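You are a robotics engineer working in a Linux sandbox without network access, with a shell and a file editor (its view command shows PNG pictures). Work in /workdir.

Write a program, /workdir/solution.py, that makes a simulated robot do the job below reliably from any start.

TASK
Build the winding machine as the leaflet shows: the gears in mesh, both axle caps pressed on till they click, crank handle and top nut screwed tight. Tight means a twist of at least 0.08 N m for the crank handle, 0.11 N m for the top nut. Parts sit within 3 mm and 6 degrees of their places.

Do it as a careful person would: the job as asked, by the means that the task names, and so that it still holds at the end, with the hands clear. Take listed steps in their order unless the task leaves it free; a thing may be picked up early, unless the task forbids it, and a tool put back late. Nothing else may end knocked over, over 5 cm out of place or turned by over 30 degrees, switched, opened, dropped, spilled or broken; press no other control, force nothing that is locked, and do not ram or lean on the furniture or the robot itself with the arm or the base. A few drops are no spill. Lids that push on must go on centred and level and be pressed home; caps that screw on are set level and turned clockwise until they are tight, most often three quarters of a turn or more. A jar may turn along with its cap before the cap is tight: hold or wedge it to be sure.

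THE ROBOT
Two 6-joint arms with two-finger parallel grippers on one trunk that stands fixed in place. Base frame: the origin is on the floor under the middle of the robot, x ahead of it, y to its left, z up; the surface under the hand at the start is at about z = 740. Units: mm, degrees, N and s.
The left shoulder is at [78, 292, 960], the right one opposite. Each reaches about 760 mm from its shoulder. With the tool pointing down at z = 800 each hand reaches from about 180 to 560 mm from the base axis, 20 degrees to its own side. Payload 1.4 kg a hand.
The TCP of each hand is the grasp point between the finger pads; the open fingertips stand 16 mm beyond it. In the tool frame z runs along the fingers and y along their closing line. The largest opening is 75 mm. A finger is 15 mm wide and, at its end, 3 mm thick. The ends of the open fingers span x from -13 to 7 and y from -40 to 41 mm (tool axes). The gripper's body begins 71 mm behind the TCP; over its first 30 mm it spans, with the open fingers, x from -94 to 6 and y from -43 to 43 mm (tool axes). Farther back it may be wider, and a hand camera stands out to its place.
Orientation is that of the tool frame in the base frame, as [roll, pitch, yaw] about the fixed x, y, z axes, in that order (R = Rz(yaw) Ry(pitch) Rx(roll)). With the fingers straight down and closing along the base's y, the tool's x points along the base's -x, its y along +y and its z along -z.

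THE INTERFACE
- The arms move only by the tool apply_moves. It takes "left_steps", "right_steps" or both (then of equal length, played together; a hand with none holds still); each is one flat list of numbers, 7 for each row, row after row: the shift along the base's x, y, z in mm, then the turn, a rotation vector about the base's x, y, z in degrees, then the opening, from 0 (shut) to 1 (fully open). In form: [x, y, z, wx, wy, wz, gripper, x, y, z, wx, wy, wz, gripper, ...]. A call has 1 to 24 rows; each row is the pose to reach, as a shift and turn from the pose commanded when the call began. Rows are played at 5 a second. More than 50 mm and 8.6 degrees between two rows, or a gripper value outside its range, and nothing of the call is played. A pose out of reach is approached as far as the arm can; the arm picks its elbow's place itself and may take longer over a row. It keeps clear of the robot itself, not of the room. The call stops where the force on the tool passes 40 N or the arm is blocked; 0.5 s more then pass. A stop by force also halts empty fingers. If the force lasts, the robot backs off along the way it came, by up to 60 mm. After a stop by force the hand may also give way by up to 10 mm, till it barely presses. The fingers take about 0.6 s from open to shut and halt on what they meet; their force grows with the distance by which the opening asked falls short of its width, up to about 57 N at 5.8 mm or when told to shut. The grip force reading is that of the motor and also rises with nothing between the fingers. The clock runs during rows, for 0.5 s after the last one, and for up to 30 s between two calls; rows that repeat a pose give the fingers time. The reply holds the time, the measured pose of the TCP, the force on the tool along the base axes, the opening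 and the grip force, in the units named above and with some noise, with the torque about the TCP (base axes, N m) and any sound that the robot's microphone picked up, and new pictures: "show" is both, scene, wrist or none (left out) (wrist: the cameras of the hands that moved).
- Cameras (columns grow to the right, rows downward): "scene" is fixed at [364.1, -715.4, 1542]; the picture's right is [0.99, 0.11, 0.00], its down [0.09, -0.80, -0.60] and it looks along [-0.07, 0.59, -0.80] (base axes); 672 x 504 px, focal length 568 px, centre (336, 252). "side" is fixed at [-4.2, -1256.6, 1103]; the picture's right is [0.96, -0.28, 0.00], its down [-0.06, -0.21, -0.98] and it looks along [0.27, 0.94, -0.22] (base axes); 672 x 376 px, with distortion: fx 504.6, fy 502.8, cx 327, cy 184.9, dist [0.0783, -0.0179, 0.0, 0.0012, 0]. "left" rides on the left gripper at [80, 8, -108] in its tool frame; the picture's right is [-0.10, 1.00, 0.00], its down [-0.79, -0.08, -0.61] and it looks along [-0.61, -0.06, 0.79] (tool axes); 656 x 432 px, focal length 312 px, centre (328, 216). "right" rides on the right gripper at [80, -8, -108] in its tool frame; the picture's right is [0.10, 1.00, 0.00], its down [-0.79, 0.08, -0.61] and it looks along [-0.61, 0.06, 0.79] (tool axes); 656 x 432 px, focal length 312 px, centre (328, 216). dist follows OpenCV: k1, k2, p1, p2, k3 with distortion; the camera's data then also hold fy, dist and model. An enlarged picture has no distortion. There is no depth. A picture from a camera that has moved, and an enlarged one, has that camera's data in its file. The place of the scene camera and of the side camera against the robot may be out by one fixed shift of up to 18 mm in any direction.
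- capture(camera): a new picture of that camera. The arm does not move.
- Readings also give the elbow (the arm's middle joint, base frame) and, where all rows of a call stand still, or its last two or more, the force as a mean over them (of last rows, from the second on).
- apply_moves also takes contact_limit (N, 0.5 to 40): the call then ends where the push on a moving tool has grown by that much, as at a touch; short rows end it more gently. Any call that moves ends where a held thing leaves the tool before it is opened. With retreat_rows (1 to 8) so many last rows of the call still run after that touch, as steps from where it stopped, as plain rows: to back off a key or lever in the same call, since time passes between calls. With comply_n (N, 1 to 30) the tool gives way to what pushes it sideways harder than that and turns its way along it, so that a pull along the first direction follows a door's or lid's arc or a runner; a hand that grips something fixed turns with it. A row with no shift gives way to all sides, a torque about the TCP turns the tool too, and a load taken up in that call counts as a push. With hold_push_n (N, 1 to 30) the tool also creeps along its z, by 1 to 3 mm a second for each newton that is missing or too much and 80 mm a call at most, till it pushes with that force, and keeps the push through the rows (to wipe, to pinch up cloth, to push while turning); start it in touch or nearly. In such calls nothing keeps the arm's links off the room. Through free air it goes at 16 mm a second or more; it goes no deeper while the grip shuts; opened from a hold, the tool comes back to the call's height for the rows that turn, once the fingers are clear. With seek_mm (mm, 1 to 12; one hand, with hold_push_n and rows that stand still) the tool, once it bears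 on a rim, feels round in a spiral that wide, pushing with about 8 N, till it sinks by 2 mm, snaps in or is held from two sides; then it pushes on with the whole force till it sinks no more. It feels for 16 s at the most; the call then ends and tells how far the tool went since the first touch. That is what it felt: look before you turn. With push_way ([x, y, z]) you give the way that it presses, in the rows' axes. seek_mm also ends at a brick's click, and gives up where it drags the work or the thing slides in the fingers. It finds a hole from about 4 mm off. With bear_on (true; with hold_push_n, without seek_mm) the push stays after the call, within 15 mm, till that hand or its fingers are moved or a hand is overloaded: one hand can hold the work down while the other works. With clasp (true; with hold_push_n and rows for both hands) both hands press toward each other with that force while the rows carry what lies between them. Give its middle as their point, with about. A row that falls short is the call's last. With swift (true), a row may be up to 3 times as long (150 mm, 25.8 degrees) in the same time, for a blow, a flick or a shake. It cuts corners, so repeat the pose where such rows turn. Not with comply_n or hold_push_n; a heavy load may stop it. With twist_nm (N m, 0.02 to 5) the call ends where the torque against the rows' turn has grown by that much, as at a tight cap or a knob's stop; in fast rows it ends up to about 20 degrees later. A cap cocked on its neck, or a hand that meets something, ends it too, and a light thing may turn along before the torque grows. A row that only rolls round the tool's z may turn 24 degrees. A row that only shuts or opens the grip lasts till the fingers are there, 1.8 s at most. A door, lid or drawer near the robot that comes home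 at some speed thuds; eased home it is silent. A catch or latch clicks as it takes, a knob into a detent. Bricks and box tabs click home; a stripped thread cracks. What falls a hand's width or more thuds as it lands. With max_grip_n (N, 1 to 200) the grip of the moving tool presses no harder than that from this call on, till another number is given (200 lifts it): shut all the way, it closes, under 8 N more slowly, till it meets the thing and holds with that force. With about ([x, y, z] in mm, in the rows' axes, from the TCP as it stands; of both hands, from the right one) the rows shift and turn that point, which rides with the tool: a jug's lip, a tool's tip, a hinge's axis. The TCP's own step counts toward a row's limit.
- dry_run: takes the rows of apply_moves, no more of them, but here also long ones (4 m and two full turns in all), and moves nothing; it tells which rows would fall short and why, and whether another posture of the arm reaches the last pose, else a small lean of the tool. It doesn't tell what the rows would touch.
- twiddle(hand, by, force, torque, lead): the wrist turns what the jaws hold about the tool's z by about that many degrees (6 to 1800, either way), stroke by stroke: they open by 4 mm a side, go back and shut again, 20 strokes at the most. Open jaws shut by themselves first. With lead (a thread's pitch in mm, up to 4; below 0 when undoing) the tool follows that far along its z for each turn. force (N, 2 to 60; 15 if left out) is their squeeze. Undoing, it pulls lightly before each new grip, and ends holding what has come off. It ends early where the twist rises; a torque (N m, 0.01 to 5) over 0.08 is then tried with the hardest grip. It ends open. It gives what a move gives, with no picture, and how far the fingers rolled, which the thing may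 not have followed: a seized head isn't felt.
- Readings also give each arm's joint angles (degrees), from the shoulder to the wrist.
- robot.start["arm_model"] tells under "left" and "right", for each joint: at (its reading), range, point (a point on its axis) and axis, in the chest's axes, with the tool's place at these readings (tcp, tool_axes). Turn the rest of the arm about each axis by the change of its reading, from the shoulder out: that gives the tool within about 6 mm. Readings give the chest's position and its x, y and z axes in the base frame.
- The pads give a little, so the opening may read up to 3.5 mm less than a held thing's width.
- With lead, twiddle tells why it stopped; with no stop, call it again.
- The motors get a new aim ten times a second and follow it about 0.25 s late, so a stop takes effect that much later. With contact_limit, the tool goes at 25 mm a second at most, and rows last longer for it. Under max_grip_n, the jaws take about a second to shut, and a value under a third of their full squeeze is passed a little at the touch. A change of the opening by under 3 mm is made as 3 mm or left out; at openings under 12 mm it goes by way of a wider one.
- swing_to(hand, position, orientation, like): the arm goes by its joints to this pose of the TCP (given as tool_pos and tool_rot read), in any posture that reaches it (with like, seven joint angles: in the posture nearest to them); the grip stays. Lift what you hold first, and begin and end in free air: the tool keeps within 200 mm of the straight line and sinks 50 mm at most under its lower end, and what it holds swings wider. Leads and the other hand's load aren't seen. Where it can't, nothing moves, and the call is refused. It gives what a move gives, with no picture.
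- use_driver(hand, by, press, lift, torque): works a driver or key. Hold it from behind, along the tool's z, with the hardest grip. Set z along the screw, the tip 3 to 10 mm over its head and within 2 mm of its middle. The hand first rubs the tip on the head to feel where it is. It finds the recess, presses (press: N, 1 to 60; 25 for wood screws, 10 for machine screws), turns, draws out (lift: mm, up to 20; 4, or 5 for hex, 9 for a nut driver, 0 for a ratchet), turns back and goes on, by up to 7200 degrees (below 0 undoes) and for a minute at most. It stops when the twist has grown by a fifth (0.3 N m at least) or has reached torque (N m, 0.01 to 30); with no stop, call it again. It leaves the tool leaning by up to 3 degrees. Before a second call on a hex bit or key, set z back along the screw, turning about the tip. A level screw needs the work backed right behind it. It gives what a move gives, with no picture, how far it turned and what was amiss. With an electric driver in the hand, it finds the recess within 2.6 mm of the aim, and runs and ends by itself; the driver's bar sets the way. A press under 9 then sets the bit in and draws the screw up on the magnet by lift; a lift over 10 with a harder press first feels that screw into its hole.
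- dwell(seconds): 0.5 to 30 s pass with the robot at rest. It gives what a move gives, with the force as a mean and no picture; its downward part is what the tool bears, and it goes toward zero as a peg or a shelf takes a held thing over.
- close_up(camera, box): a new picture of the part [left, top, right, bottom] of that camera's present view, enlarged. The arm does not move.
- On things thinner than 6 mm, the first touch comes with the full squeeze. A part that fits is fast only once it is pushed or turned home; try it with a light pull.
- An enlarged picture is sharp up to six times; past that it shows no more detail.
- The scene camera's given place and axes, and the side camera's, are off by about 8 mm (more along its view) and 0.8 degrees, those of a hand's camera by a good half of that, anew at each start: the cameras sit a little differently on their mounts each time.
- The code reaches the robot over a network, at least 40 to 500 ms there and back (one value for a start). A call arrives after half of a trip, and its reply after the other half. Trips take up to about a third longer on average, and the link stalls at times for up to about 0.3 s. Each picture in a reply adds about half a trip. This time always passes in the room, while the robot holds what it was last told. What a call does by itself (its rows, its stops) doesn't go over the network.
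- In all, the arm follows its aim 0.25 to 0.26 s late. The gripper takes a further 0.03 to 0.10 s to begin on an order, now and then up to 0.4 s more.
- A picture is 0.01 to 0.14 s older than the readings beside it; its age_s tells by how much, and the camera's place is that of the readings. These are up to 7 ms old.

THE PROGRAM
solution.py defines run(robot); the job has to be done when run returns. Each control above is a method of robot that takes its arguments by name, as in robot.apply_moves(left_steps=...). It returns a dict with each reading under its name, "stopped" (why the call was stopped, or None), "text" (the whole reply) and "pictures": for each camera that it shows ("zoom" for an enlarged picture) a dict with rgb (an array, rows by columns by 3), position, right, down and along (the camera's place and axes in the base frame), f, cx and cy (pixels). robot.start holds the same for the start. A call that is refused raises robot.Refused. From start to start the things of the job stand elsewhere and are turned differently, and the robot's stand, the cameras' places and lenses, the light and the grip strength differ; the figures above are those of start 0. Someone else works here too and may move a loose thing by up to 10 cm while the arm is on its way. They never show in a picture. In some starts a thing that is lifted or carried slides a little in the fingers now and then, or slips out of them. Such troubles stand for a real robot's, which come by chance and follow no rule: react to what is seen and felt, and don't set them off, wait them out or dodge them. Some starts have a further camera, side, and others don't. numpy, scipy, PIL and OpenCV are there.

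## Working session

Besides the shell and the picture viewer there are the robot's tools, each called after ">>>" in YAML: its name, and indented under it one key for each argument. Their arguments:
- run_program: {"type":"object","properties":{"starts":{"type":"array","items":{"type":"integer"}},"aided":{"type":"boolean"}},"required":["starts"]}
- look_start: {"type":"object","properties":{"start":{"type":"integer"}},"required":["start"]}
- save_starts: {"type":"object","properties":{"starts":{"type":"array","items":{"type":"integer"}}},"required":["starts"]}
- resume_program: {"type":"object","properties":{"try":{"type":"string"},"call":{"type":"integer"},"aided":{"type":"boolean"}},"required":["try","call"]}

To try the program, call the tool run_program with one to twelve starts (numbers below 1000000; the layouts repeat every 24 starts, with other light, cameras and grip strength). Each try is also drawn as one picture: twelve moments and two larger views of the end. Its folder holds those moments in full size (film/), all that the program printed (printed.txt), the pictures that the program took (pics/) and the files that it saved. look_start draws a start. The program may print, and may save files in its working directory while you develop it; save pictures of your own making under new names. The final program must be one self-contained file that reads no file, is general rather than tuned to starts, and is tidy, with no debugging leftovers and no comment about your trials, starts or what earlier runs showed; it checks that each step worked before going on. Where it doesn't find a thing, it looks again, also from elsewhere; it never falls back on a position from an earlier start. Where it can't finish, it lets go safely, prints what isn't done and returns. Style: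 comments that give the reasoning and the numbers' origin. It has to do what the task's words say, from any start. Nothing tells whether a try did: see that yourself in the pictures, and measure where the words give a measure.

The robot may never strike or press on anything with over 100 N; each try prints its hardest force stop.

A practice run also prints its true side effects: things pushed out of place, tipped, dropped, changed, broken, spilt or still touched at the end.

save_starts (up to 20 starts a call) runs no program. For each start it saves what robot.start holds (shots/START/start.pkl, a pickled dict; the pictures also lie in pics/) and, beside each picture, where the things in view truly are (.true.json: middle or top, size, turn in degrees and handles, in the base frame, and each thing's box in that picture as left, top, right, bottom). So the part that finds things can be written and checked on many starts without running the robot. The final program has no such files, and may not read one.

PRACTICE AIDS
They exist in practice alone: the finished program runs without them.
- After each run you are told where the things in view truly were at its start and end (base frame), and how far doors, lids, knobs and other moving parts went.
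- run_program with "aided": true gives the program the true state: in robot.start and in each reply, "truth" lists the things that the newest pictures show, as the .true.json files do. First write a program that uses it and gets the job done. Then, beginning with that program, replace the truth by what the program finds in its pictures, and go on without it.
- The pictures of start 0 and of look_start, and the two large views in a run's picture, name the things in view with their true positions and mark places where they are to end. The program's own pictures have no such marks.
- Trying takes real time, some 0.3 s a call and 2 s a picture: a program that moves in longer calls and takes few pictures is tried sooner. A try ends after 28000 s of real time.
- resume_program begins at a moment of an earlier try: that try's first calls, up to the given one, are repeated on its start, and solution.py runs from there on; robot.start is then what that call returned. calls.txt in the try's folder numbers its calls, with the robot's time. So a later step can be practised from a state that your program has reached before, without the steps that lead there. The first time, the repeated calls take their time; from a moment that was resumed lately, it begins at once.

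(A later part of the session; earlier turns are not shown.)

```bash
cd /workdir; wc -l src/*.py; cat src/a_math.py src/b_shape.py src/c_world.py
```

```text
   177 src/a_math.py
   285 src/b_shape.py
   100 src/c_world.py
   279 src/d_arm.py
    64 src/e_parts.py
   213 src/f_plan.py
    90 src/g_sight.py
   227 src/h_hands.py
   280 src/i_find.py
   232 src/j_carry.py
   295 src/k_job.py
    90 src/l_run.py
  2332 total
import collections
import functools
import itertools

import cv2
import numpy as np
from scipy.spatial.transform import Rotation

UP = np.array([0.0, 0.0, 1.0])
TABLE = 740.0


class Trouble(Exception):
    """A step did not go as planned; the text says what was seen or felt."""


# ---------------------------------------------------------------- poses (4 x 4, mm and degrees)

def rot(v):
    return Rotation.from_rotvec(np.asarray(v, float), degrees=True).as_matrix()


def rvec(R):
    return Rotation.from_matrix(R).as_rotvec(degrees=True)


def unit(v):
    return np.asarray(v, float) / (np.linalg.norm(v) + 1e-12)


def pose(p=(0, 0, 0), R=np.eye(3)):
    T = np.eye(4)
    T[:3, :3], T[:3, 3] = R, p
    return T


def inv(T):
    return pose(-T[:3, :3].T @ T[:3, 3], T[:3, :3].T)


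def apply(T, P):
    return np.asarray(P, float) @ T[:3, :3].T + T[:3, 3]


def spin(deg):
    return pose(R=rot([0, 0, deg]))


def raised(T, mm):
    return pose([0, 0, mm]) @ T


def heading(v):
    return float(np.degrees(np.arctan2(v[1], v[0])))


def wrap(deg, period=360.0):
    return (deg + period / 2) % period - period / 2


def angle(a, b):
    return float(np.degrees(np.arccos(np.clip(unit(a) @ unit(b), -1, 1))))


def tip_onto(a, b):
    """The shortest turn that lays direction a onto b."""
    axis = np.cross(a, b)
    return rot(unit(axis if axis.any() else np.cross(a, [1, 0.3, 0])) * angle(a, b))


def twist(T):
    """How far a pose is turned about its z axis, once that axis is set upright."""
    return heading(tip_onto(T[:3, 2], UP) @ T[:3, 0])


def nudge(T, x, pivot):
    """T shifted by x[:3] and turned by x[3:] about the pivot."""
    R = rot(x[3:])
    return pose(pivot - R @ pivot + x[:3], R) @ T


def gap6(T, T0, point=(0, 0, 0)):
    """The nudge that takes T0 to T, told at a point of their own frame."""
    return np.r_[apply(T, point) - apply(T0, point), rvec(T[:3, :3] @ T0[:3, :3].T)]


def between(A, B, t):
    return nudge(A, gap6(B, A) * t, A[:3, 3])


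def spread(mm, deg):
    return np.diag(np.r_[np.broadcast_to(mm, 3), np.broadcast_to(deg, 3)].astype(float) ** 2)


# ---------------------------------------------------------------- the arms' geometry

SIDE = {"left": 1.0, "right": -1.0}
# Joint ranges from arm_model; the elbow is kept 25 degrees short of straight, where it loses control.
LOW = np.array([-148.0, -88, 25, -88, 2, -118])
HIGH = np.array([173.0, 118, 175, 88, 178, 118])
UPPER_ARM, FOREARM, FOREARM_BEND = 264.0, np.hypot(245, 60), np.arctan2(60, 245)


def tool(p, yaw=0.0, lean=0.0):
    """Fingers down, closing level. Yaw 0 has the camera on the robot's side; a positive lean
    points the fingers away from the camera."""
    return pose(p, rot([0, 0, yaw]) @ rot([0, -lean, 0]) @ np.diag([-1.0, 1, -1]))


def links(hand, q):
    """The tool's pose, and a point on each joint's axis and its direction. The numbers are those
    of arm_model with all joints turned back to zero."""
    s = SIDE[hand]
    points = np.array([[60, 0, 960], [80, 0, 960], [80, 0, 1224], [20, 0, 1469], [20, 0, 1543],
                       [20, 0, 1543]]) + [0, 300 * s, 0]
    axes = np.array([[0, 0, -s], [0, 1, 0], [0, 1, 0], [0, 1, 0], [-s, 0, 0], [0, 1, 0]])
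    M = np.eye(4)
    for i, R in enumerate(rot(axes * np.asarray(q)[:, None])):
        step = pose(points[i] - R @ points[i], R)
        points[i], axes[i] = apply(M, points[i]), M[:3, :3] @ axes[i]
        M = M @ step
    return M @ pose([64, 133.7 * s, 1543], np.array([[1, 0, 0], [0, 0, -s], [0, s, 0]])), points, axes


def fk(hand, q):
    return links(hand, q)[0]


def jacobian(hand, q, point):
    """Shift of a point that rides on the tool (mm) and turn (degrees) per degree of each joint."""
    _, points, axes = links(hand, q)
    return np.vstack([np.radians(np.cross(axes, point - points)).T, axes.T])


def ik(hand, T):
    """Joint angles with the elbow up, for one pose or a stack. Out of reach, the elbow reads straight."""
    s = SIDE[hand]
    x, z = T[..., :3, 0], T[..., :3, 2]
    wrist = T[..., :3, 3] - 44 * x - 166.3 * z - [60, 300 * s, 960]
    swing = np.arctan2(wrist[..., 1], wrist[..., 0])
    out = np.stack([np.cos(swing), np.sin(swing), 0 * swing], -1)
    pitch = (np.arctan2((z * out).sum(-1), z[..., 2]) + np.pi / 4) % (2 * np.pi) - np.pi / 4
    r = (wrist * out).sum(-1) - 20 - 74 * np.sin(pitch)
    h = wrist[..., 2] - 74 * np.cos(pitch)
    bend = np.arccos(np.clip((r * r + h * h - UPPER_ARM ** 2 - FOREARM ** 2) / (2 * UPPER_ARM * FOREARM), -1, 1))
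    shoulder = np.arctan2(r, h) - np.arctan2(FOREARM * np.sin(bend), UPPER_ARM + FOREARM * np.cos(bend))
    elbow = bend + FOREARM_BEND
    flap = np.arccos(np.clip(-s * (z * np.cross(UP, out)).sum(-1), -1, 1))
    x0 = np.cos(pitch)[..., None] * out - np.sin(pitch)[..., None] * UP
    roll = -s * np.arctan2((np.cross(x0, x) * z).sum(-1), (x0 * x).sum(-1))
    return np.degrees(np.stack([-s * swing, shoulder, elbow, pitch - shoulder - elbow, flap, roll], -1))


def leeway(q):
    """Degrees left to the nearest joint's end; below zero the pose is out of reach."""
    return np.minimum(q - LOW, HIGH - q).min(-1)


def hand_distance(P, gap):
    """Distance of points (tool frame) from the fingers, the rail, the motor and the camera on its
    stalk. The outline comes from the task's figures and from pictures of one hand by the other."""
    x, y, z = P[..., 0], np.abs(P[..., 1]), P[..., 2]
    back = np.interp(z, [-50, -39, -21, 1.6, 15], [-95, -66, -42, -16, -5])
    thick = np.interp(z, [-50, -40, -13, 15], [22, 17.5, 7.3, 3])

    def box(*d):
        d = np.stack(d)
        return np.linalg.norm(np.maximum(d, 0), axis=0) + np.minimum(d.max(0), 0)

    return np.minimum.reduce([
        box(np.maximum(x - 7, 0.65 * (back - x)), np.maximum(gap / 2 - y, y - gap / 2 - thick),
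            np.maximum(z - 15.5, -72 - z)),
        box(np.abs(x + 44) - 51, y - 50, np.abs(z + 72) - 13),
        box(np.hypot(x + 44, y) - 29, np.abs(z + 140) - 60),
        box(np.abs(x + 82) - 13, y - 16, np.abs(z + 95) - 12),
        box(np.abs(x - 30) - 50, y - 12, np.abs(z + 118) - 5),
        np.sqrt((x - 87) ** 2 + np.maximum(y - 8, 0) ** 2 + (z + 117) ** 2) - 17])
from a_math import *

# ---------------------------------------------------------------- solids and their visible edges


class Lathe:
    """A round solid, or a hole, from its (radius, height) profile; smooth lists rings without a crease."""

    def __init__(self, profile, at=(0, 0), hole=False, smooth=()):
        self.r, self.z = np.array(profile, float).T
        self.z = self.z + 1e-6 * np.arange(len(self.z))
        self.at, self.hole, self.smooth = np.array([*at, 0.0]), hole, smooth

    def inside(self, P, m):
        r, z = np.hypot(P[..., 0] - self.at[0], P[..., 1] - self.at[1]), P[..., 2]
        pick = np.minimum if m > 0 else np.maximum
        wall = pick(np.interp(z - m, self.z, self.r), np.interp(z + m, self.z, self.r))
        return (r < wall - m) & (z > self.z[0] + m) & (z < self.z[-1] - m)

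    def edges(self, eye, step):
        for i, (r, z) in enumerate(zip(self.r, self.z)):
            if i not in self.smooth:
                a = np.linspace(0, 2 * np.pi, int(np.clip(2 * np.pi * r / step, 16, 120)), endpoint=False)
                yield np.c_[r * np.cos(a), r * np.sin(a), z + 0 * a] + self.at, np.c_[-np.sin(a), np.cos(a), 0 * a]
        e = eye - self.at
        for r, z, dr, h in zip(self.r, self.z, np.diff(self.r), np.diff(self.z)):
            if h < max(1.4, 0.8 * step) or self.hole:
                continue
            # The outline of a cone is where the eye lies in its tangent plane.
            c = (r + dr / h * (e[2] - z)) / (np.hypot(e[0], e[1]) + 1e-6)
            if abs(c) < 0.97:
                n = int(np.clip(h / step, 1, 40))
                for a in np.arctan2(e[1], e[0]) + np.arccos(c) * np.array([1, -1]):
                    out = np.array([np.cos(a), np.sin(a), 0])
                    line = out * dr + UP * h
                    yield (self.at + out * r + UP * z + (np.arange(n)[:, None] + 0.5) / n * line,
                           np.tile(unit(line), (n, 1)))


class Prism:
    """An upright solid, or a hole, whose outline is star-shaped about its middle."""

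    def __init__(self, outline, z0, z1, at=(0, 0), hole=False, rims=(0, 1), posts=True):
        self.outline, self.z, self.at = np.array(outline, float), (z0, z1), np.array([*at, 0.0])
        self.hole, self.rims, self.posts = hole, rims, posts
        t = np.linspace(0, 1, 200, endpoint=False)[None, :, None]
        p = (self.outline[:, None] * (1 - t) + np.roll(self.outline, -1, 0)[:, None] * t).reshape(-1, 2)
        self.wall = np.interp(np.linspace(-np.pi, np.pi, 5761), np.arctan2(p[:, 1], p[:, 0]), np.hypot(*p.T),
                              period=2 * np.pi)

    def inside(self, P, m):
        x, y, z = P[..., 0] - self.at[0], P[..., 1] - self.at[1], P[..., 2]
        wall = self.wall[np.rint((np.arctan2(y, x) / np.pi + 1) * 2880).astype(int)]
        return (np.hypot(x, y) < wall - 2 * m) & (z > self.z[0] + m) & (z < self.z[1] - m)

    def edges(self, eye, step):
        d = np.roll(self.outline, -1, 0) - self.outline
        length = np.hypot(*d.T)
        n = np.clip(np.round(length / step), 1, 60).astype(int)
        i = np.repeat(np.arange(len(n)), n)
        t = (np.arange(len(i)) - np.repeat(np.cumsum(n) - n, n) + 0.5) / n[i]
        for rim in self.rims:
            yield (np.c_[self.outline[i] + t[:, None] * d[i], self.z[rim] + 0 * t] + self.at,
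                   np.c_[d[i] / length[i, None], 0 * t])
        if self.posts:
            k = int(np.clip((self.z[1] - self.z[0]) / step, 1, 30))
            z = self.z[0] + (np.arange(k) + 0.5) / k * (self.z[1] - self.z[0])
            P = np.c_[np.repeat(self.outline, k, 0), np.tile(z, len(d))] + self.at
            yield P, np.tile(UP, (len(P), 1))


class Bar:
    """An upright box whose edges are rounded: only its outline shows sharply."""
    hole = False

    def __init__(self, a, b, z0, z1, rounding):
        self.mid, self.rounding = UP * (z0 + z1) / 2, rounding
        self.half = np.array([a, b, z1 - z0]) / 2 - rounding

    def inside(self, P, m):
        return np.linalg.norm(np.maximum(np.abs(P - self.mid) - self.half, 0), axis=-1) < self.rounding - m

    def edges(self, eye, step):
        axes = np.eye(3)
        for along, i, j in ((0, 1, 2), (1, 2, 0), (2, 0, 1)):
            n = int(np.clip(2 * self.half[along] / step, 1, 60))
            for a, b in ((1, 1), (1, -1), (-1, 1), (-1, -1)):
                corner = self.mid + (a * axes[i] + b * axes[j]) * self.half
                out = unit(np.cross(axes[along], eye - corner))
                if out[i] * a * out[j] * b > -0.05:
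                    out = out * np.sign(out[i] * a + out[j] * b)
                    t = (2 * np.arange(n)[:, None] + 1) / n - 1
                    yield corner + out * self.rounding + t * axes[along] * self.half, np.tile(axes[along], (n, 1))


class Eyelet:
    """A wire ring that stands in the y-z plane."""
    hole = False

    def __init__(self, height, radius, wire):
        self.mid, self.radius, self.wire = UP * height, radius, wire

    def inside(self, P, m):
        return np.hypot(np.hypot(P[..., 1], P[..., 2] - self.mid[2]) - self.radius, P[..., 0]) < self.wire - m

    def edges(self, eye, step):
        a = np.linspace(0, 2 * np.pi, int(np.clip(2 * np.pi * self.radius / step, 12, 60)), endpoint=False)
        P = self.mid + self.radius * np.c_[0 * a, np.cos(a), np.sin(a)]
        along = np.c_[0 * a, -np.sin(a), np.cos(a)]
        side = np.cross(along, eye - P)
        side *= self.wire / (np.linalg.norm(side, axis=1)[:, None] + 1e-9)
        yield P + side, along
        yield P - side, along


def sight_lines(P, eye, lo, hi, steps):
    """Which lines from the points to the eye cross a box, and points along them inside it."""
    d = eye - P
    with np.errstate(divide="ignore", invalid="ignore"):
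        a, b = (lo - P) / d, (hi - P) / d
    t0 = np.maximum(np.nanmax(np.minimum(a, b), 1), 0)
    t1 = np.minimum(np.nanmin(np.maximum(a, b), 1), 1)
    k = t1 > t0
    return k, P[k, None] + (t0[k, None] + (t1 - t0)[k, None] * steps)[..., None] * d[k, None]


class Shape:
    """Solids and holes about one axis. It looks the same after a turn by period (0: after any turn)."""

    def __init__(self, *solids, period=0):
        self.solids, self.period = solids, period
        self.corners = np.vstack([p for s in solids for eye in np.eye(3)[:2] * 1e3 for p, _ in s.edges(eye, 6)])
        self.lo, self.hi = self.corners.min(0), self.corners.max(0)
        self.mid = np.array([0, 0, (self.lo[2] + self.hi[2]) / 2])
        self.radius = np.linalg.norm(self.corners - self.mid, axis=1).max()
        self._skin = None

    def inside(self, P, m=0.12):
        out = np.all((P > self.lo - 1) & (P < self.hi + 1), -1)
        Q = P[out]
        hit = np.zeros(len(Q), bool)
        for s in self.solids:
            hit = hit & ~s.inside(Q, -m) if s.hole else hit | s.inside(Q, m)
        out[out] = hit
        return out

    def skin(self):
        """Points a few millimetres apart all over it, for telling how near the hand comes."""
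        if self._skin is None:
            step = float(np.clip(self.radius / 10, 3, 7))
            grid = np.stack(np.meshgrid(*[np.linspace(a, b, int((b - a) / step) + 2) for a, b in
                                          zip(self.lo, self.hi)]), -1).reshape(-1, 3)
            grid = grid[self.inside(grid, -0.3)]
            bare = ~(self.inside(grid + UP * step) & self.inside(grid - UP * step))
            sides = [p for s in self.solids for eye in ([1e3, 0, 0], [0, 1e3, 0])
                     for p, _ in s.edges(np.array(eye), step)]
            P = np.vstack([grid[bare]] + sides)
            self._skin = P[np.unique(np.rint(P / step * 1.5), axis=0, return_index=True)[1]]
        return self._skin

    def hides(self, P, eye):
        k, Q = sight_lines(P, eye, self.lo, self.hi, np.linspace(0.05, 1, 28) ** 1.8)
        k[k] = self.inside(Q).any(1)
        return k

    def edges(self, eye, step):
        P, V = map(np.vstack, zip(*[e for s in self.solids for e in s.edges(eye, step)]))
        seen = ~self.hides(P, eye)
        return P[seen], V[seen]


class Fingers:
    """The fingers as their own camera sees them: a chain of edges in the tool frame, for a shut hand."""
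    chain = np.array([(7.18, 17.53, -40), (6.27, 7.28, -13.31), (5.78, 2.73, 14.13), (5.78, 0, 14.13),
                      (1.27, 0, 14.17), (-4.94, 0, 14.04), (-16.07, 0, 1.6), (-46.15, 0, -45)])
    mid, radius, period = np.zeros(3), 60.0, 360

    def __init__(self):
        self.gap = 75.0

    def hides(self, P, eye):
        k, Q = sight_lines(P, eye, np.array([-100, -65, -85]), np.array([10, 65, 18]), np.linspace(0.01, 1, 40) ** 1.5)
        k[k] = (hand_distance(Q, self.gap) < 0.8).any(1)
        return k

    def edges(self, eye, step):
        P, V = [], []
        for side in (1, -1):
            chain = (self.chain + [0, self.gap / 2, 0]) * [1, side, 1]
            for a, b in zip(chain, chain[1:]):
                t = np.linspace(0.12, 0.88, max(2, int(np.linalg.norm(b - a) / step)))[:, None]
                P.append(a + (b - a) * t)
                V.append(unit(b - a) + 0 * t)
        return np.vstack(P), np.vstack(V)


def rect(a, b):
    return [(a / 2, -b / 2), (a / 2, b / 2), (-a / 2, b / 2), (-a / 2, -b / 2)]


# ---------------------------------------------------------------- fitting a shape to a picture's edges

class Picture:
    def __init__(self, data):
        self.rgb, self.f = data["rgb"], data["f"]
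        self.centre = np.array([data["cx"], data["cy"]]) - 0.5
        self.size = np.array(self.rgb.shape[1::-1])
        self.blurred = {}

    def pixels(self, P):
        return self.centre + self.f * P[..., :2] / np.maximum(P[..., 2:], 1)

    def shows(self, P):
        u = self.pixels(P)
        return (P[:, 2] > 30) & np.all((u > 3) & (u < self.size - 4), 1)

    def smooth(self, sigma):
        """Brightness and two colour differences; wood on green differs more in colour than in brightness."""
        if sigma not in self.blurred:
            mix = np.array([[0.33, 0.34, 0.33], [1.5, -1.5, 0], [0.5, 0.5, -1]], np.float32)
            self.blurred[sigma] = cv2.transform(cv2.GaussianBlur(self.rgb.astype(np.float32), (0, 0), sigma), mix)
        return self.blurred[sigma]

    def edges_near(self, u, normal, reach):
        """The three strongest edges across each model edge: offsets in pixels, and contrasts."""
        sigma = 0.7 if reach < 7 else 1.2 if reach < 16 else 2.2
        n = np.ceil(1.5 * reach / sigma) + 1
        d = np.arange(-n, n + 1) * sigma / 1.5
        along, v = np.c_[normal[:, 1], -normal[:, 0]] * sigma * 2, 0
        for k in (-1, 0, 1):
            g = ((u + k * along)[:, None] + d[None, :, None] * normal[:, None]).astype(np.float32)
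            v = v + cv2.remap(self.smooth(sigma), g[..., 0], g[..., 1], cv2.INTER_CUBIC,
                              borderMode=cv2.BORDER_REPLICATE) / 3
        slope = np.linalg.norm(v[:, 2:] - v[:, :-2], axis=2) / (v[..., :1].mean(1) + 15)
        a, b, c = slope[:, :-2], slope[:, 1:-1], slope[:, 2:]
        peak = np.where((b > a) & (b >= c), b, 0)
        offset = d[2:-2] + sigma / 1.5 * np.clip(0.5 * (a - c) / np.minimum(a - 2 * b + c, -1e-6), -0.5, 0.5)
        best = np.argsort(-peak, 1)[:, :3]
        return np.take_along_axis(offset, best, 1), np.take_along_axis(peak, best, 1)


def visible_edges(shape, T, pic, others=(), spacing=7):
    """Edge points and their directions in the camera's frame; others are (shape, pose) that may hide them."""
    depth = max(60, apply(T, shape.mid)[2])
    P, V = shape.edges(inv(T)[:3, 3], max(0.7, spacing * depth / pic.f))
    P, V = apply(T, P), V @ T[:3, :3].T
    k = pic.shows(P)
    for other, where in others:
        back = inv(where)
        k[k] = ~other.hides(apply(back, P[k]), back[:3, 3])
    return P[k], V[k]


def edge_slopes(pic, P, V, pivot):
    """The edges' normals in the picture, and their pixels along these per mm and degree of a nudge."""
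    t = V[:, :2] - P[:, :2] * V[:, 2:] / P[:, 2:]
    normal = np.c_[-t[:, 1], t[:, 0]] / (np.linalg.norm(t, axis=1)[:, None] + 1e-9)
    g = pic.f / P[:, 2:] * np.c_[normal, -(normal * P[:, :2]).sum(1) / P[:, 2]]
    return normal, np.c_[g, np.radians(np.cross(P - pivot, g))]


def fit(shape, T, pic, expected, cov, others=(), reaches=(6, 3, 1.5, 0.8)):
    """Refines T, a pose in the camera's frame, searching ever less far (mm) for the edges.
    Gives the pose, the share of the edges that were found, its covariance and the edge points' count."""
    info = np.linalg.inv(cov)
    for mm in reaches:
        pivot = apply(T, shape.mid)
        P, V = visible_edges(shape, T, pic, others)
        if len(P) < 12:
            return T, 0.0, cov, len(P)
        normal, J = edge_slopes(pic, P, V, pivot)
        reach = float(np.clip(mm * pic.f / np.median(P[:, 2]), 2.5, 45))
        offset, contrast = pic.edges_near(pic.pixels(P), normal, reach)
        # A contrast of 0.035 is about twice the pictures' grain.
        trust = contrast ** 2 / (contrast ** 2 + 0.035 ** 2) * (1 + contrast / (contrast[:, :1] + 1e-9)) / 2
        x, x0 = np.zeros(6), gap6(T, expected, shape.mid)
        for narrowing in (0.7, 0.5, 0.4, 0.3, 0.25, 0.2, 0.2):
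            s = max(narrowing * reach, 0.6)
            w = trust * np.exp(-0.5 * ((offset - (J @ x)[:, None]) / s) ** 2)
            w = w / (w.sum(1)[:, None] + 0.15) / (2 * s) ** 2
            H = J.T @ (J * w.sum(1)[:, None]) + info
            x = np.linalg.solve(H, J.T @ (w * offset).sum(1) - info @ x0)
        T = nudge(T, x, pivot)
    miss = (offset - (J @ x)[:, None]) / max(0.9, 0.25 * reach)
    return T, float((trust * np.exp(-0.5 * miss ** 2)).max(1).mean()), np.linalg.inv(H), len(P)
from b_shape import *

# ---------------------------------------------------------------- what is known about arms and things


class Belief:
    """One Kalman filter over both arms' errors and the poses of all things. The arms' readings are some
    degrees off, so each sighting of a thing that stands still also calibrates the arm that saw it."""

    def __init__(self):
        self.P = np.zeros((0, 0))
        self.members = []

    def enrol(self, member, sigma):
        n, k = len(self.P), len(sigma)
        self.P = np.pad(self.P, (0, k))
        self.P[n:, n:] = np.diag(np.square(sigma))
        self.members.append(member)
        return slice(n, n + k)

    def transform(self, at, rows, noise):
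        """Makes the errors at this place a linear mix of all present errors, plus new noise."""
        self.P[at] = rows @ self.P
        self.P[:, at] = self.P @ rows.T
        self.P[at, at] += noise

    def learn(self, J, prior, shift, posterior):
        """Takes in that the quantity J x, known to within prior, was found shifted and known better."""
        gain = self.P @ J.T @ np.linalg.inv(prior)
        self.P -= gain @ (prior - posterior) @ gain.T
        self.P = (self.P + self.P.T) / 2
        step = gain @ shift
        for m in self.members:
            m.correct(step[m.at])


def carried(turn, lever):
    """How a nudge in axes turned by turn, about a pivot at -lever from a point, moves that point."""
    J = np.kron(np.eye(2), turn)
    J[:3, 3:] = np.radians(np.cross(turn.T, lever)).T
    return J


class Thing:
    """A rigid thing that rests on the table (no parent), on another thing, or in a hand."""

    def __init__(self, belief, name, shape):
        self.belief, self.name, self.shape = belief, name, shape
        self.parent, self.local, self.known = None, pose(), False
        self.at = belief.enrol(self, np.zeros(6))

    @property
    def pose(self):
        return self.local if self.parent is None else self.parent.pose @ self.local

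    @property
    def mid(self):
        return apply(self.pose, self.shape.mid)

    def correct(self, step):
        self.local = nudge(self.local, step, apply(self.local, self.shape.mid))

    def slopes(self, point):
        """How all errors in the filter shift a point that rides on this thing, and turn it."""
        if self.parent is None:
            J, frame = np.zeros((6, len(self.belief.P))), np.eye(3)
        else:
            J, frame = self.parent.slopes(point), self.parent.pose[:3, :3]
        J[:, self.at] += carried(frame, point - self.mid)
        return J

    def put(self, local, cov, parent=None):
        """Starts afresh from this pose in the parent's frame."""
        self.parent, self.local, self.known = parent, local, True
        self.belief.transform(self.at, np.zeros((6, len(self.belief.P))), cov)

    def hand_to(self, parent, cov):
        """From now on it moves with another parent; cov is how far it may shift in the change."""
        T, J = self.pose, self.slopes(self.mid)
        if parent is not None:
            J = np.kron(np.eye(2), parent.pose[:3, :3].T) @ (J - parent.slopes(self.mid))
            T = inv(parent.pose) @ T
        self.parent, self.local = parent, T
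        self.belief.transform(self.at, J, cov)

    def loosen(self, cov):
        self.belief.P[self.at, self.at] += cov

    def seen_from(self, camera):
        """Its pose in the camera's frame, that pose's slopes and its covariance. The added floor is what
        edges can't tell: 0.3 % of the distance along the line of sight, a little across it."""
        mid, T = self.mid, inv(camera.pose) @ self.pose
        J = np.kron(np.eye(2), camera.pose[:3, :3].T) @ (self.slopes(mid) - camera.slopes(mid))
        sight = apply(T, self.shape.mid)
        floor = spread(0.08, 0.08 + 3 / self.shape.radius)
        floor[:3, :3] += np.outer(sight, sight) * DEPTH_DOUBT ** 2
        return T, J, J @ self.belief.P @ J.T + floor


DEPTH_DOUBT = 0.003
```

```bash
cd /workdir; cat src/d_arm.py src/e_parts.py
```

```text
from c_world import *

# ---------------------------------------------------------------- moving one arm

# A joint trails its command by its friction: degrees without load, and more per N m that it bears.
FRICTION = np.array([0.36, 0.55, 0.7, 0.85, 0.85, 0.8])
FRICTION_PER_LOAD = np.array([0, 0.14, 0.1, 0, 0, 0])
# Behind its motor a joint bends (degrees per N m) and has play (degrees to each side).
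BENDING = np.array([0, 0.09, 0.16, 0.7, 0.8, 0])
PLAY = np.array([0.16, 0.08, 0.08, 0.08, 0.08, 0.08])
WANDER = np.array([0.06, 0.07, 0.07, 0.09, 0.09, 0.09])  # what this model leaves unexplained, degrees
STIFFNESS = np.radians([80, 80, 80, 10, 10, 10])  # N m per degree between command and joint
PAD = np.array([0, 0, 9.0])  # the point between the pads that takes a part, 6.5 mm from the fingertips


class Stopped(Trouble):
    """The robot ended a move by itself."""


def gravity_torques(hand, q):
    """N m on each joint from upper arm, forearm, wrist and hand, taken as 0.5, 0.7, 0.35 and 0.9 kg."""
    T, points, axes = links(hand, q)
    centres = np.array([(points[1] + points[2]) / 2, (points[2] + points[3]) / 2, points[4], apply(T, [-44, 0, -105])])
    kg = np.array([0.5, 0.7, 0.35, 0.9])
    return np.array([-0.00981 * kg[n:] @ np.cross(centres[n:] - p, UP) @ a
                     for n, p, a in zip((0, 0, 1, 2, 3, 3), points, axes)])


def camera_pose(data):
    u, _, v = np.linalg.svd(np.array([data["right"], data["down"], data["along"]]).T)
    return pose(data["position"], u @ v)


class Arm:
    def __init__(self, robot, hand, belief):
        self.robot, self.hand, self.belief = robot, hand, belief
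        # Errors: six joint offsets, bendings, plays and wanders, and the shoulder's place.
        self.errors = np.r_[np.zeros(6), BENDING, PLAY, np.zeros(9)]
        self.at = belief.enrol(self, np.r_[0.7, 1.2, 1.2, 2.5, 2, 2, 0.4 * BENDING, 0.4 * PLAY, WANDER, 0, 0, 0])
        self.way, self.q, self.sounds, self.pushing, self.watching = np.zeros(6), None, [], 0.0, None
        # Over the table the TCP is read right to some millimetres, which ties the shoulder to the joints' errors.
        usual = tool([380, 250 * SIDE[hand], 850])
        undo = -jacobian(hand, ik(hand, usual), usual[:3, 3])[:3] @ self.error_terms(ik(hand, usual))
        self.errors[24:] = undo @ self.errors[:24]
        belief.transform(slice(self.at.stop - 3, self.at.stop), undo @ np.eye(len(belief.P))[self.at][:24],
                         np.eye(3) * 5 ** 2)
        self.fingers = Thing(belief, "fingers", Fingers())
        self.fingers.put(pose(), spread(0, 0), self)
        self.note(robot.start)
        self.aim, self.opening, self.synced, self.held = fk(hand, self.q), 1.0, False, None
        self.mount = inv(self.reading(robot.start)) @ camera_pose(robot.start["pictures"][hand])
        self.camera = Thing(belief, "camera", Fingers())
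        self.camera.put(self.mount, spread(4, 0.5), self)
        # Per joint: lag = [1, load, direction, direction * |load|] . weights, learnt from each move's end.
        self.lag = np.c_[np.zeros((6, 2)), FRICTION, FRICTION_PER_LOAD]
        self.lag_cov = np.tile(np.diag([0.1, 0.05, 0.15, 0.04]) ** 2, (6, 1, 1))
        self.kick = np.full((6, 2), 1.5)

    # -- where it is

    def reading(self, reply):
        R = Rotation.from_euler("xyz", reply[self.hand + "_tool_rot"], degrees=True).as_matrix()
        return pose(reply[self.hand + "_tool_pos"], R)

    def note(self, reply):
        """Takes the joint angles from a reply, sharpened by the tool's position, which has finer digits."""
        q, T = np.delete(reply[self.hand + "_joint angles"], 2), self.reading(reply)
        J = jacobian(self.hand, q, T[:3, 3]) / np.array([0.1] * 3 + [0.05] * 3)[:, None]
        miss = gap6(T, fk(self.hand, q)) / np.array([0.1] * 3 + [0.05] * 3)
        self.arrive(q + np.linalg.solve(J.T @ J + np.eye(6) / 0.05 ** 2, J.T @ miss))
        self.fingers.shape.gap = self.gap = reply[self.hand + "_finger_gap"]
        self.reply = reply

    def arrive(self, q):
        """The wander of the joints is forgotten over some 25 degrees of travel."""
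        moved = np.zeros(6) if self.q is None else q - self.q
        self.q, self.way = q, np.clip(self.way + moved / PLAY * (np.abs(moved) > 0.05), -1, 1)
        keep = np.exp(-np.linalg.norm(moved) / 25)
        at = slice(self.at.start + 18, self.at.start + 24)
        self.errors[18:24] *= keep
        self.belief.transform(at, keep * np.eye(len(self.belief.P))[at], np.diag((1 - keep ** 2) * WANDER ** 2))
        self.correct(0)

    def error_terms(self, q):
        return np.hstack([np.eye(6), np.diag(gravity_torques(self.hand, q)), np.diag(-self.way), np.eye(6)])

    def true_pose(self, q):
        return pose(self.errors[24:]) @ fk(self.hand, q + self.error_terms(q) @ self.errors[:24])

    def joints_for(self, T):
        q = true = ik(self.hand, pose(-self.errors[24:]) @ T)
        for _ in range(2):
            q = true - self.error_terms(q) @ self.errors[:24]
        return q

    def solve(self, Ts):
        """The same for a stack of poses, with the arm taken to sag as it does now."""
        return ik(self.hand, pose(-self.errors[24:]) @ Ts) - self.error_terms(self.q) @ self.errors[:24]

    def correct(self, step):
        self.errors = self.errors + step
        self.pose = self.true_pose(self.q)

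    def slopes(self, point):
        J, terms = np.zeros((6, len(self.belief.P))), self.error_terms(self.q)
        J[:, self.at] = np.c_[jacobian(self.hand, self.q + terms @ self.errors[:24], point) @ terms, np.eye(6, 3)]
        return J

    # -- commands

    def send(self, commands, opening=None, **options):
        """Plays joint commands, a row each; steps too long for a row are split."""
        self.opening = self.opening if opening is None else float(np.clip(opening, 0, 1))
        poses = [self.aim]
        for q in commands:
            T, last = fk(self.hand, np.clip(q, LOW - [0, 0, 5, 0, 0, 0], HIGH)), poses[-1]
            step = gap6(T, last)
            n = int(max(np.linalg.norm(step[:3]) / 48, np.linalg.norm(step[3:]) / 8.3)) + 1
            poses += [between(last, T, (i + 1) / n) for i in range(n)]
        for i in range(1, len(poses), 24):
            rows = [float(x) for T in poses[i:i + 24] for x in (*gap6(T, self.aim), self.opening)]
            reply = self.robot.apply_moves(**{self.hand + "_steps": rows}, **options)
            self.aim = poses[i:i + 24][-1]
            self.heed(reply)

    def heed(self, reply):
        self.note(reply)
        self.sounds += [line for line in reply["text"].splitlines() if "heard" in line]
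        if reply["stopped"]:
            # A stop makes the measured pose the commanded one.
            self.aim, self.pushing = fk(self.hand, self.q), 0.0
            raise Stopped(f"the {self.hand} arm was {reply['stopped']}")

    def sync(self):
        """Rows count from the commanded pose, which only swing_to sets outright. Needs free air."""
        T = fk(self.hand, np.clip(self.q, LOW + 1, HIGH - 1))
        self.note(self.robot.swing_to(
            hand=self.hand, position=T[:3, 3].tolist(),
            orientation=Rotation.from_matrix(T[:3, :3]).as_euler("xyz", degrees=True).tolist()))
        self.aim, self.synced = T, True

    def lag_terms(self, q, direction):
        load = gravity_torques(self.hand, q)
        return np.c_[np.ones(6), load, direction + 0 * load, direction * np.abs(load)]

    def command(self, q, direction=0.0):
        """The command that holds the joints at q: mid-way in their friction, or just pulling them along."""
        return q + (self.lag_terms(q, direction) * self.lag).sum(1)

    def follow(self, path, free=True, extra=0.0, relax=True, **options):
        """Takes the joints along the path, a row for each point, leading each by its friction."""
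        direction, run, commands, last = np.zeros(6), np.zeros(6), [], self.q
        for q in path:
            direction = np.clip(direction + (q - last) / 0.15, -1, 1)
            run = np.where(run * (q - last) < 0, 0, run) + q - last
            commands.append(self.command(q, direction) + extra)
            last = q
        self.send(commands + commands[-1:] + [self.command(last) + extra] * relax, **options)
        short = np.linalg.norm(gap6(fk(self.hand, last), fk(self.hand, self.q)) * [1, 1, 1, 3, 3, 3])
        if short > (14 if free else 25):
            self.send([self.command(self.q)])
            raise Stopped(f"the {self.hand} arm fell {short:.0f} mm short")
        if free and self.synced:
            for j, terms in enumerate(self.lag_terms(last, direction)):
                miss = last[j] - self.q[j]
                if abs(run[j]) > 0.8 and abs(miss) < 1.5:
                    C = self.lag_cov[j] + np.diag([0.02, 0.003, 0.02, 0.003]) ** 2
                    gain = C @ terms / (terms @ C @ terms + 0.16 ** 2)
                    self.lag[j] += gain * miss
                    self.lag_cov[j] = C - np.outer(gain, terms @ C)

    @staticmethod
    def eased(steps):
        """Shares of a way for about this many full steps, with a slow start and a slower end."""
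        n = int(np.ceil(1.4 * steps)) + 2
        return np.sin(np.pi / 2 * np.arange(1, n + 1) / n) ** 2

    def travel(self, q, pace=45.0):
        """Straight in joint space; pace is in mm a row."""
        step = gap6(fk(self.hand, q), fk(self.hand, self.q))
        steps = max(np.linalg.norm(step[:3]), 5.5 * np.linalg.norm(step[3:])) / pace
        self.follow([self.q + t * (q - self.q) for t in self.eased(steps)])

    def line(self, T, pace=12.0, about=(0, 0, 0), **how):
        """Takes a point of the tool frame along a straight line."""
        A, B = self.pose @ pose(about), T @ pose(about)
        step = gap6(B, A)
        steps = max(np.linalg.norm(step[:3]), 3 * np.linalg.norm(step[3:])) / pace
        poses = [between(A, B, t) @ inv(pose(about)) for t in self.eased(steps)]
        self.follow([self.joints_for(P) for P in poses], **how)

    def rise(self, mm, pace=8.0):
        """Straight up, or as far as the arm reaches."""
        heights = np.linspace(0, mm, int(mm / 5) + 2)
        reached = np.cumprod(leeway(self.solve(np.array([raised(self.pose, z) for z in heights[1:]]))) > -3)
        self.line(raised(self.pose, heights[reached.sum()]), pace, PAD, free=False)

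    def dipped(self, T, mm, point=(0, 0, 0)):
        """T after the shoulder alone has lowered this point of the tool by mm."""
        q = self.joints_for(T)
        q[1] -= mm / jacobian(self.hand, q, apply(T, point))[2, 1]
        return self.true_pose(q)

    def dip(self, mm, point=(0, 0, 0), tolerance=1.0):
        """Lowers by the shoulder alone. The other joints stay stuck in their friction, so the aim holds."""
        shoulder, lever = np.eye(6)[1], jacobian(self.hand, self.q, apply(self.pose, point))[2, 1]
        goal, lead = self.q[1] - mm / lever, 0.0
        for _ in range(3):
            step = goal - self.q[1]
            if step * np.sign(mm) * -lever < tolerance:
                break
            self.follow([self.q + t * step * shoulder for t in self.eased(abs(step * lever) / 2.5)], False, lead * shoulder)
            lead += 0.6 * (goal - self.q[1])

    def trim(self, T, point=(0, 0, 0), tolerance=0.3, rolling=False):
        """Brings a point of the tool onto the arc along which the shoulder will take it to its place in T.
        A stuck joint jumps 0.4 degrees once it breaks loose, so the light wrist joints are given kicks of
        one row instead: beyond about 1.5 times their friction they move 0.45 degrees per degree more."""
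        joints = [3, 4, 5] if rolling else [3, 4]
        for _ in range(6):
            miss, J = gap6(T, self.pose, point), jacobian(self.hand, self.q, apply(self.pose, point))
            rows = [0, 1, 2, 5] if rolling else [0, 1, 2]
            A = J[np.ix_(rows, joints + [1])]
            want = np.linalg.solve(A.T @ A + 0.02 * np.eye(len(rows)), A.T @ miss[rows])[:-1]
            off = np.abs(want) * np.maximum(np.linalg.norm(J[:3, joints], axis=0), 0.7)
            if np.linalg.norm(off) < tolerance:
                break
            if np.abs(want).max() > 4:
                raise Trouble(f"the {self.hand} arm is far off its aim")
            if np.abs(want).max() > 0.8:
                self.follow([self.q + np.eye(6)[joints].T @ want * t for t in (0.5, 0.8, 1)])
                continue
            active = [(j, w) for j, w, o in zip(joints, want, off) if o > 0.55 * tolerance]
            before, rest = self.q, self.command(self.q)
            friction, kick = self.command(self.q, 1.0) - rest, np.zeros(6)
            for j, w in active:
                kick[j] = np.sign(w) * (self.kick[j, int(w > 0)] * friction[j] + 0.85 * abs(w) / 0.45)
            self.send([rest, rest + kick, rest])
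            for j, w in active:
                short = 0.85 * abs(w) - np.sign(w) * (self.q[j] - before[j])
                side = j, int(w > 0)
                self.kick[side] = np.clip(self.kick[side] + np.clip(0.6 * short / friction[j], -0.15, 0.15), 1.2, 1.8)

    def grip(self, gap, newtons=200.0):
        """A row that does nothing else lasts until the fingers have arrived."""
        self.opening = float(np.clip(gap / 75, 0, 1))
        self.heed(self.robot.apply_moves(**{self.hand + "_steps": [0.0] * 6 + [self.opening]}, max_grip_n=newtons))

    def strain(self, deg=0.25):
        """Contact bends the arm behind its motors by an amount that no reading shows."""
        at = slice(self.at.start + 18, self.at.start + 24)
        self.belief.P[at, at] += np.diag((deg * np.array([0.5, 0.5, 0.7, 1, 1, 1])) ** 2)

    def push(self, q, point, newtons, rows=4):
        """Presses down at a point of the tool, which at the joint angles q just bears on the work. Each joint
        is led by what that force would bend it, so that the point neither slides nor tips."""
        torque = jacobian(self.hand, q, apply(fk(self.hand, q), point))[2] * -np.degrees(1) / 1000
        lead = torque * (1 / STIFFNESS + BENDING)
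        hold = self.command(q, np.clip(torque / 0.05, -1, 1))
        self.send([hold + lead * n for n in np.linspace(self.pushing, newtons, rows + 1)[1:]]
                  + [hold + lead * newtons if newtons else self.command(q)])
        self.pushing = newtons

    def press(self, newtons, **seek):
        """Has the robot's own control press straight down, which leaves the commanded pose unknown."""
        self.synced = False
        self.heed(self.robot.apply_moves(**{self.hand + "_steps": ([0.0] * 6 + [self.opening]) * (4 if seek else 14)},
                                         hold_push_n=newtons, push_way=[0, 0, -1], **seek))
        self.aim = fk(self.hand, self.command(self.q))

    def turn(self, axis, G, start, end, **how):
        """Takes the grasp G round the z axis of a pose, some 8 degrees a row, with a soft start and end."""
        shares = np.cumsum([0.4] + [1] * int(abs(end - start) / 8) + [0.4])
        self.follow([self.joints_for(axis @ spin(start + (end - start) * s / shares[-1]) @ G) for s in shares], **how)

    def picture(self, box=(0, 0, 656, 432)):
        data = self.robot.close_up(camera=self.hand, box=[float(x) for x in box])["pictures"]["zoom"]
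        self.arrive((self.q + ik(self.hand, camera_pose(data) @ inv(self.mount))) / 2)
        return Picture(data)
from d_arm import *

# ---------------------------------------------------------------- the kit, measured in enlarged pictures


def teeth(count, root, pitch):
    """A module 3 gear's outline, a tooth on its x axis; root and pitch are half a tooth's width there."""
    r = 1.5 * count
    flank = [(np.sqrt((r - 3.75) ** 2 - root ** 2), root), (r - 1, pitch), (r + 1.2, 1.75), (r + 3, 0.75)]
    tooth = np.array([(x, -y) for x, y in flank] + flank[::-1])
    return np.vstack([tooth @ rot([0, 0, 360 * i / count])[:2, :2].T for i in range(count)])


def hub(radius, foot, top):
    return Lathe([(radius, foot), (radius, top - 1), (radius - 1, top)])


def bore(top):
    return Lathe([(4.2, 0), (4.2, top)], hole=True, smooth=[0])


DECK = 21.0
TALL_X, IDLER_X, LARGE_X, SOCKET_X = -46.0, -3.5, 75.0, -120.0
CRANK = 38.0  # from the large gear's axis to its brass insert


def axle(x, shoulder, top):
    return Lathe(np.array([(11, 0), (11, 2), (4, 2), (4, shoulder), (3, shoulder), (3, top - 0.8), (2.2, top)])
                 + [0, DECK], at=(x, 0))


BASE = Shape(Prism(rect(290, 130), 0.8, DECK), Prism(rect(8.6, 14.6), 0, DECK, (SOCKET_X, 0), True, [1], False),
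             axle(TALL_X, 120, 129.5), axle(IDLER_X, 24, 33.5), axle(LARGE_X, 24, 33.5), period=360)
RIGHT_BOARD = Shape(Prism(rect(220, 280), 0, 6, posts=False), Prism(rect(27, 27), 6, 18, (80, -30), rims=[1]), period=360)
LEFT_BOARD = Shape(Prism(rect(220, 280), 0, 6, posts=False), Prism(rect(30, 30), 6, 21, (-60, 60), rims=[1]), period=360)
SLABS = {BASE: DECK, RIGHT_BOARD: 6.0, LEFT_BOARD: 6.0}  # what parts may rest on, and how thick it is
LARGE = Shape(Prism(teeth(36, 2.8, 2.36), 0, 10, posts=False), hub(14, 10, 22), bore(22),
              Lathe([(5.5, 9), (5.5, 10.1)], at=(CRANK, 0), smooth=[0]), period=10)
IDLER = Shape(Prism(teeth(16, 2.14, 2.35), 0, 10, posts=False), hub(12, 10, 22), bore(22), period=22.5)
SPINDLE = Shape(Prism(teeth(12, 1.93, 2.32), 0, 10, posts=False), hub(13.5, 10, 40.3), Prism(rect(17.7, 17.7), 40.3, 67.7), bore(68), period=90)
PLATE = Shape(Lathe([(45, 0.6), (45, 5.5), (19.35, 5.8), (19.35, 15.5)]),
              Prism(rect(18.7, 18.7), 0.6, 15.5, hole=True, posts=False), period=90)
CORE = Shape(Lathe([(18.4, 0.3), (19.7, 1.2), (15.45, 57.9), (13.85, 59.7)]), Lathe([(4.95, 50), (4.95, 59.7)], hole=True, smooth=[0]),
             Prism(rect(20.5, 20.5), 0.3, 1.5, hole=True, rims=[0], posts=False),
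             Prism(rect(18.35, 18.35), 1.5, 14, hole=True, rims=[0], posts=False))
CAP = Shape(Lathe([(9, 1), (9, 11.5), (7.56, 13.6)], smooth=[1]), Lathe([(3.2, 1), (3.2, 9)], hole=True, smooth=[1]))
NUT = Shape(Lathe([(11, 0.2), (12.75, 2), (12.75, 13.5), (11.7, 16.3)], smooth=[2]), Lathe([(3.1, 0.2), (3.1, 12)], hole=True, smooth=[1]))
HANDLE = Shape(Lathe([(1.9, 0), (2.4, 0.6), (2.4, 8), (8.2, 8), (8.3, 14), (10.3, 30), (10.3, 51.2), (7.9, 57), (0.3, 60)],
                     smooth=[1, 4, 5, 6, 8]))
GUIDE = Shape(Bar(8, 14, 0, 17, 0.5), Bar(14, 17.9, 15, 89, 2), Eyelet(98.2, 8.75, 1.5), period=180)

KIT = {"base": BASE, "right board": RIGHT_BOARD, "left board": LEFT_BOARD, "spindle gear": SPINDLE, "idler gear": IDLER,
       "large gear": LARGE, "first cap": CAP, "second cap": CAP, "yarn plate": PLATE, "winding core": CORE,
       "top nut": NUT, "crank handle": HANDLE, "yarn guide": GUIDE}

# Where the fingers may take a part: how low on its axis their tips go, its width there, and the tool's
# yaws that meet flats (none for a round place).
GRIPS = {LARGE: [(12.3, 28, ())], IDLER: [(12.3, 24, ())], SPINDLE: [(55, 17.7, (0, 90, 180, 270)), (18, 27, ())],
         PLATE: [(7.9, 38.7, ())], CORE: [(40, 33, ()), (24, 35, ())], CAP: [(2.6, 18, ())],
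         NUT: [(3, 25.5, ())], HANDLE: [(36, 20.6, ()), (28, 20.6, ())],
         GUIDE: [(70, 14, (90, 270)), (74, 18, (0, 180))]}
# The same for a hand that passes a part on and has to leave its top free, with the height of the pads.
HOLDS = {IDLER: [(2, 53, ())], SPINDLE: [(24, 27, ())], CORE: [(14, 37.5, ())], CAP: [(3.5, 18, ())],
         NUT: [(4, 25.5, ())], HANDLE: [(20, 17.8, ())], GUIDE: [(32, 18, (0, 180)), (32, 14, (90, 270))]}
```

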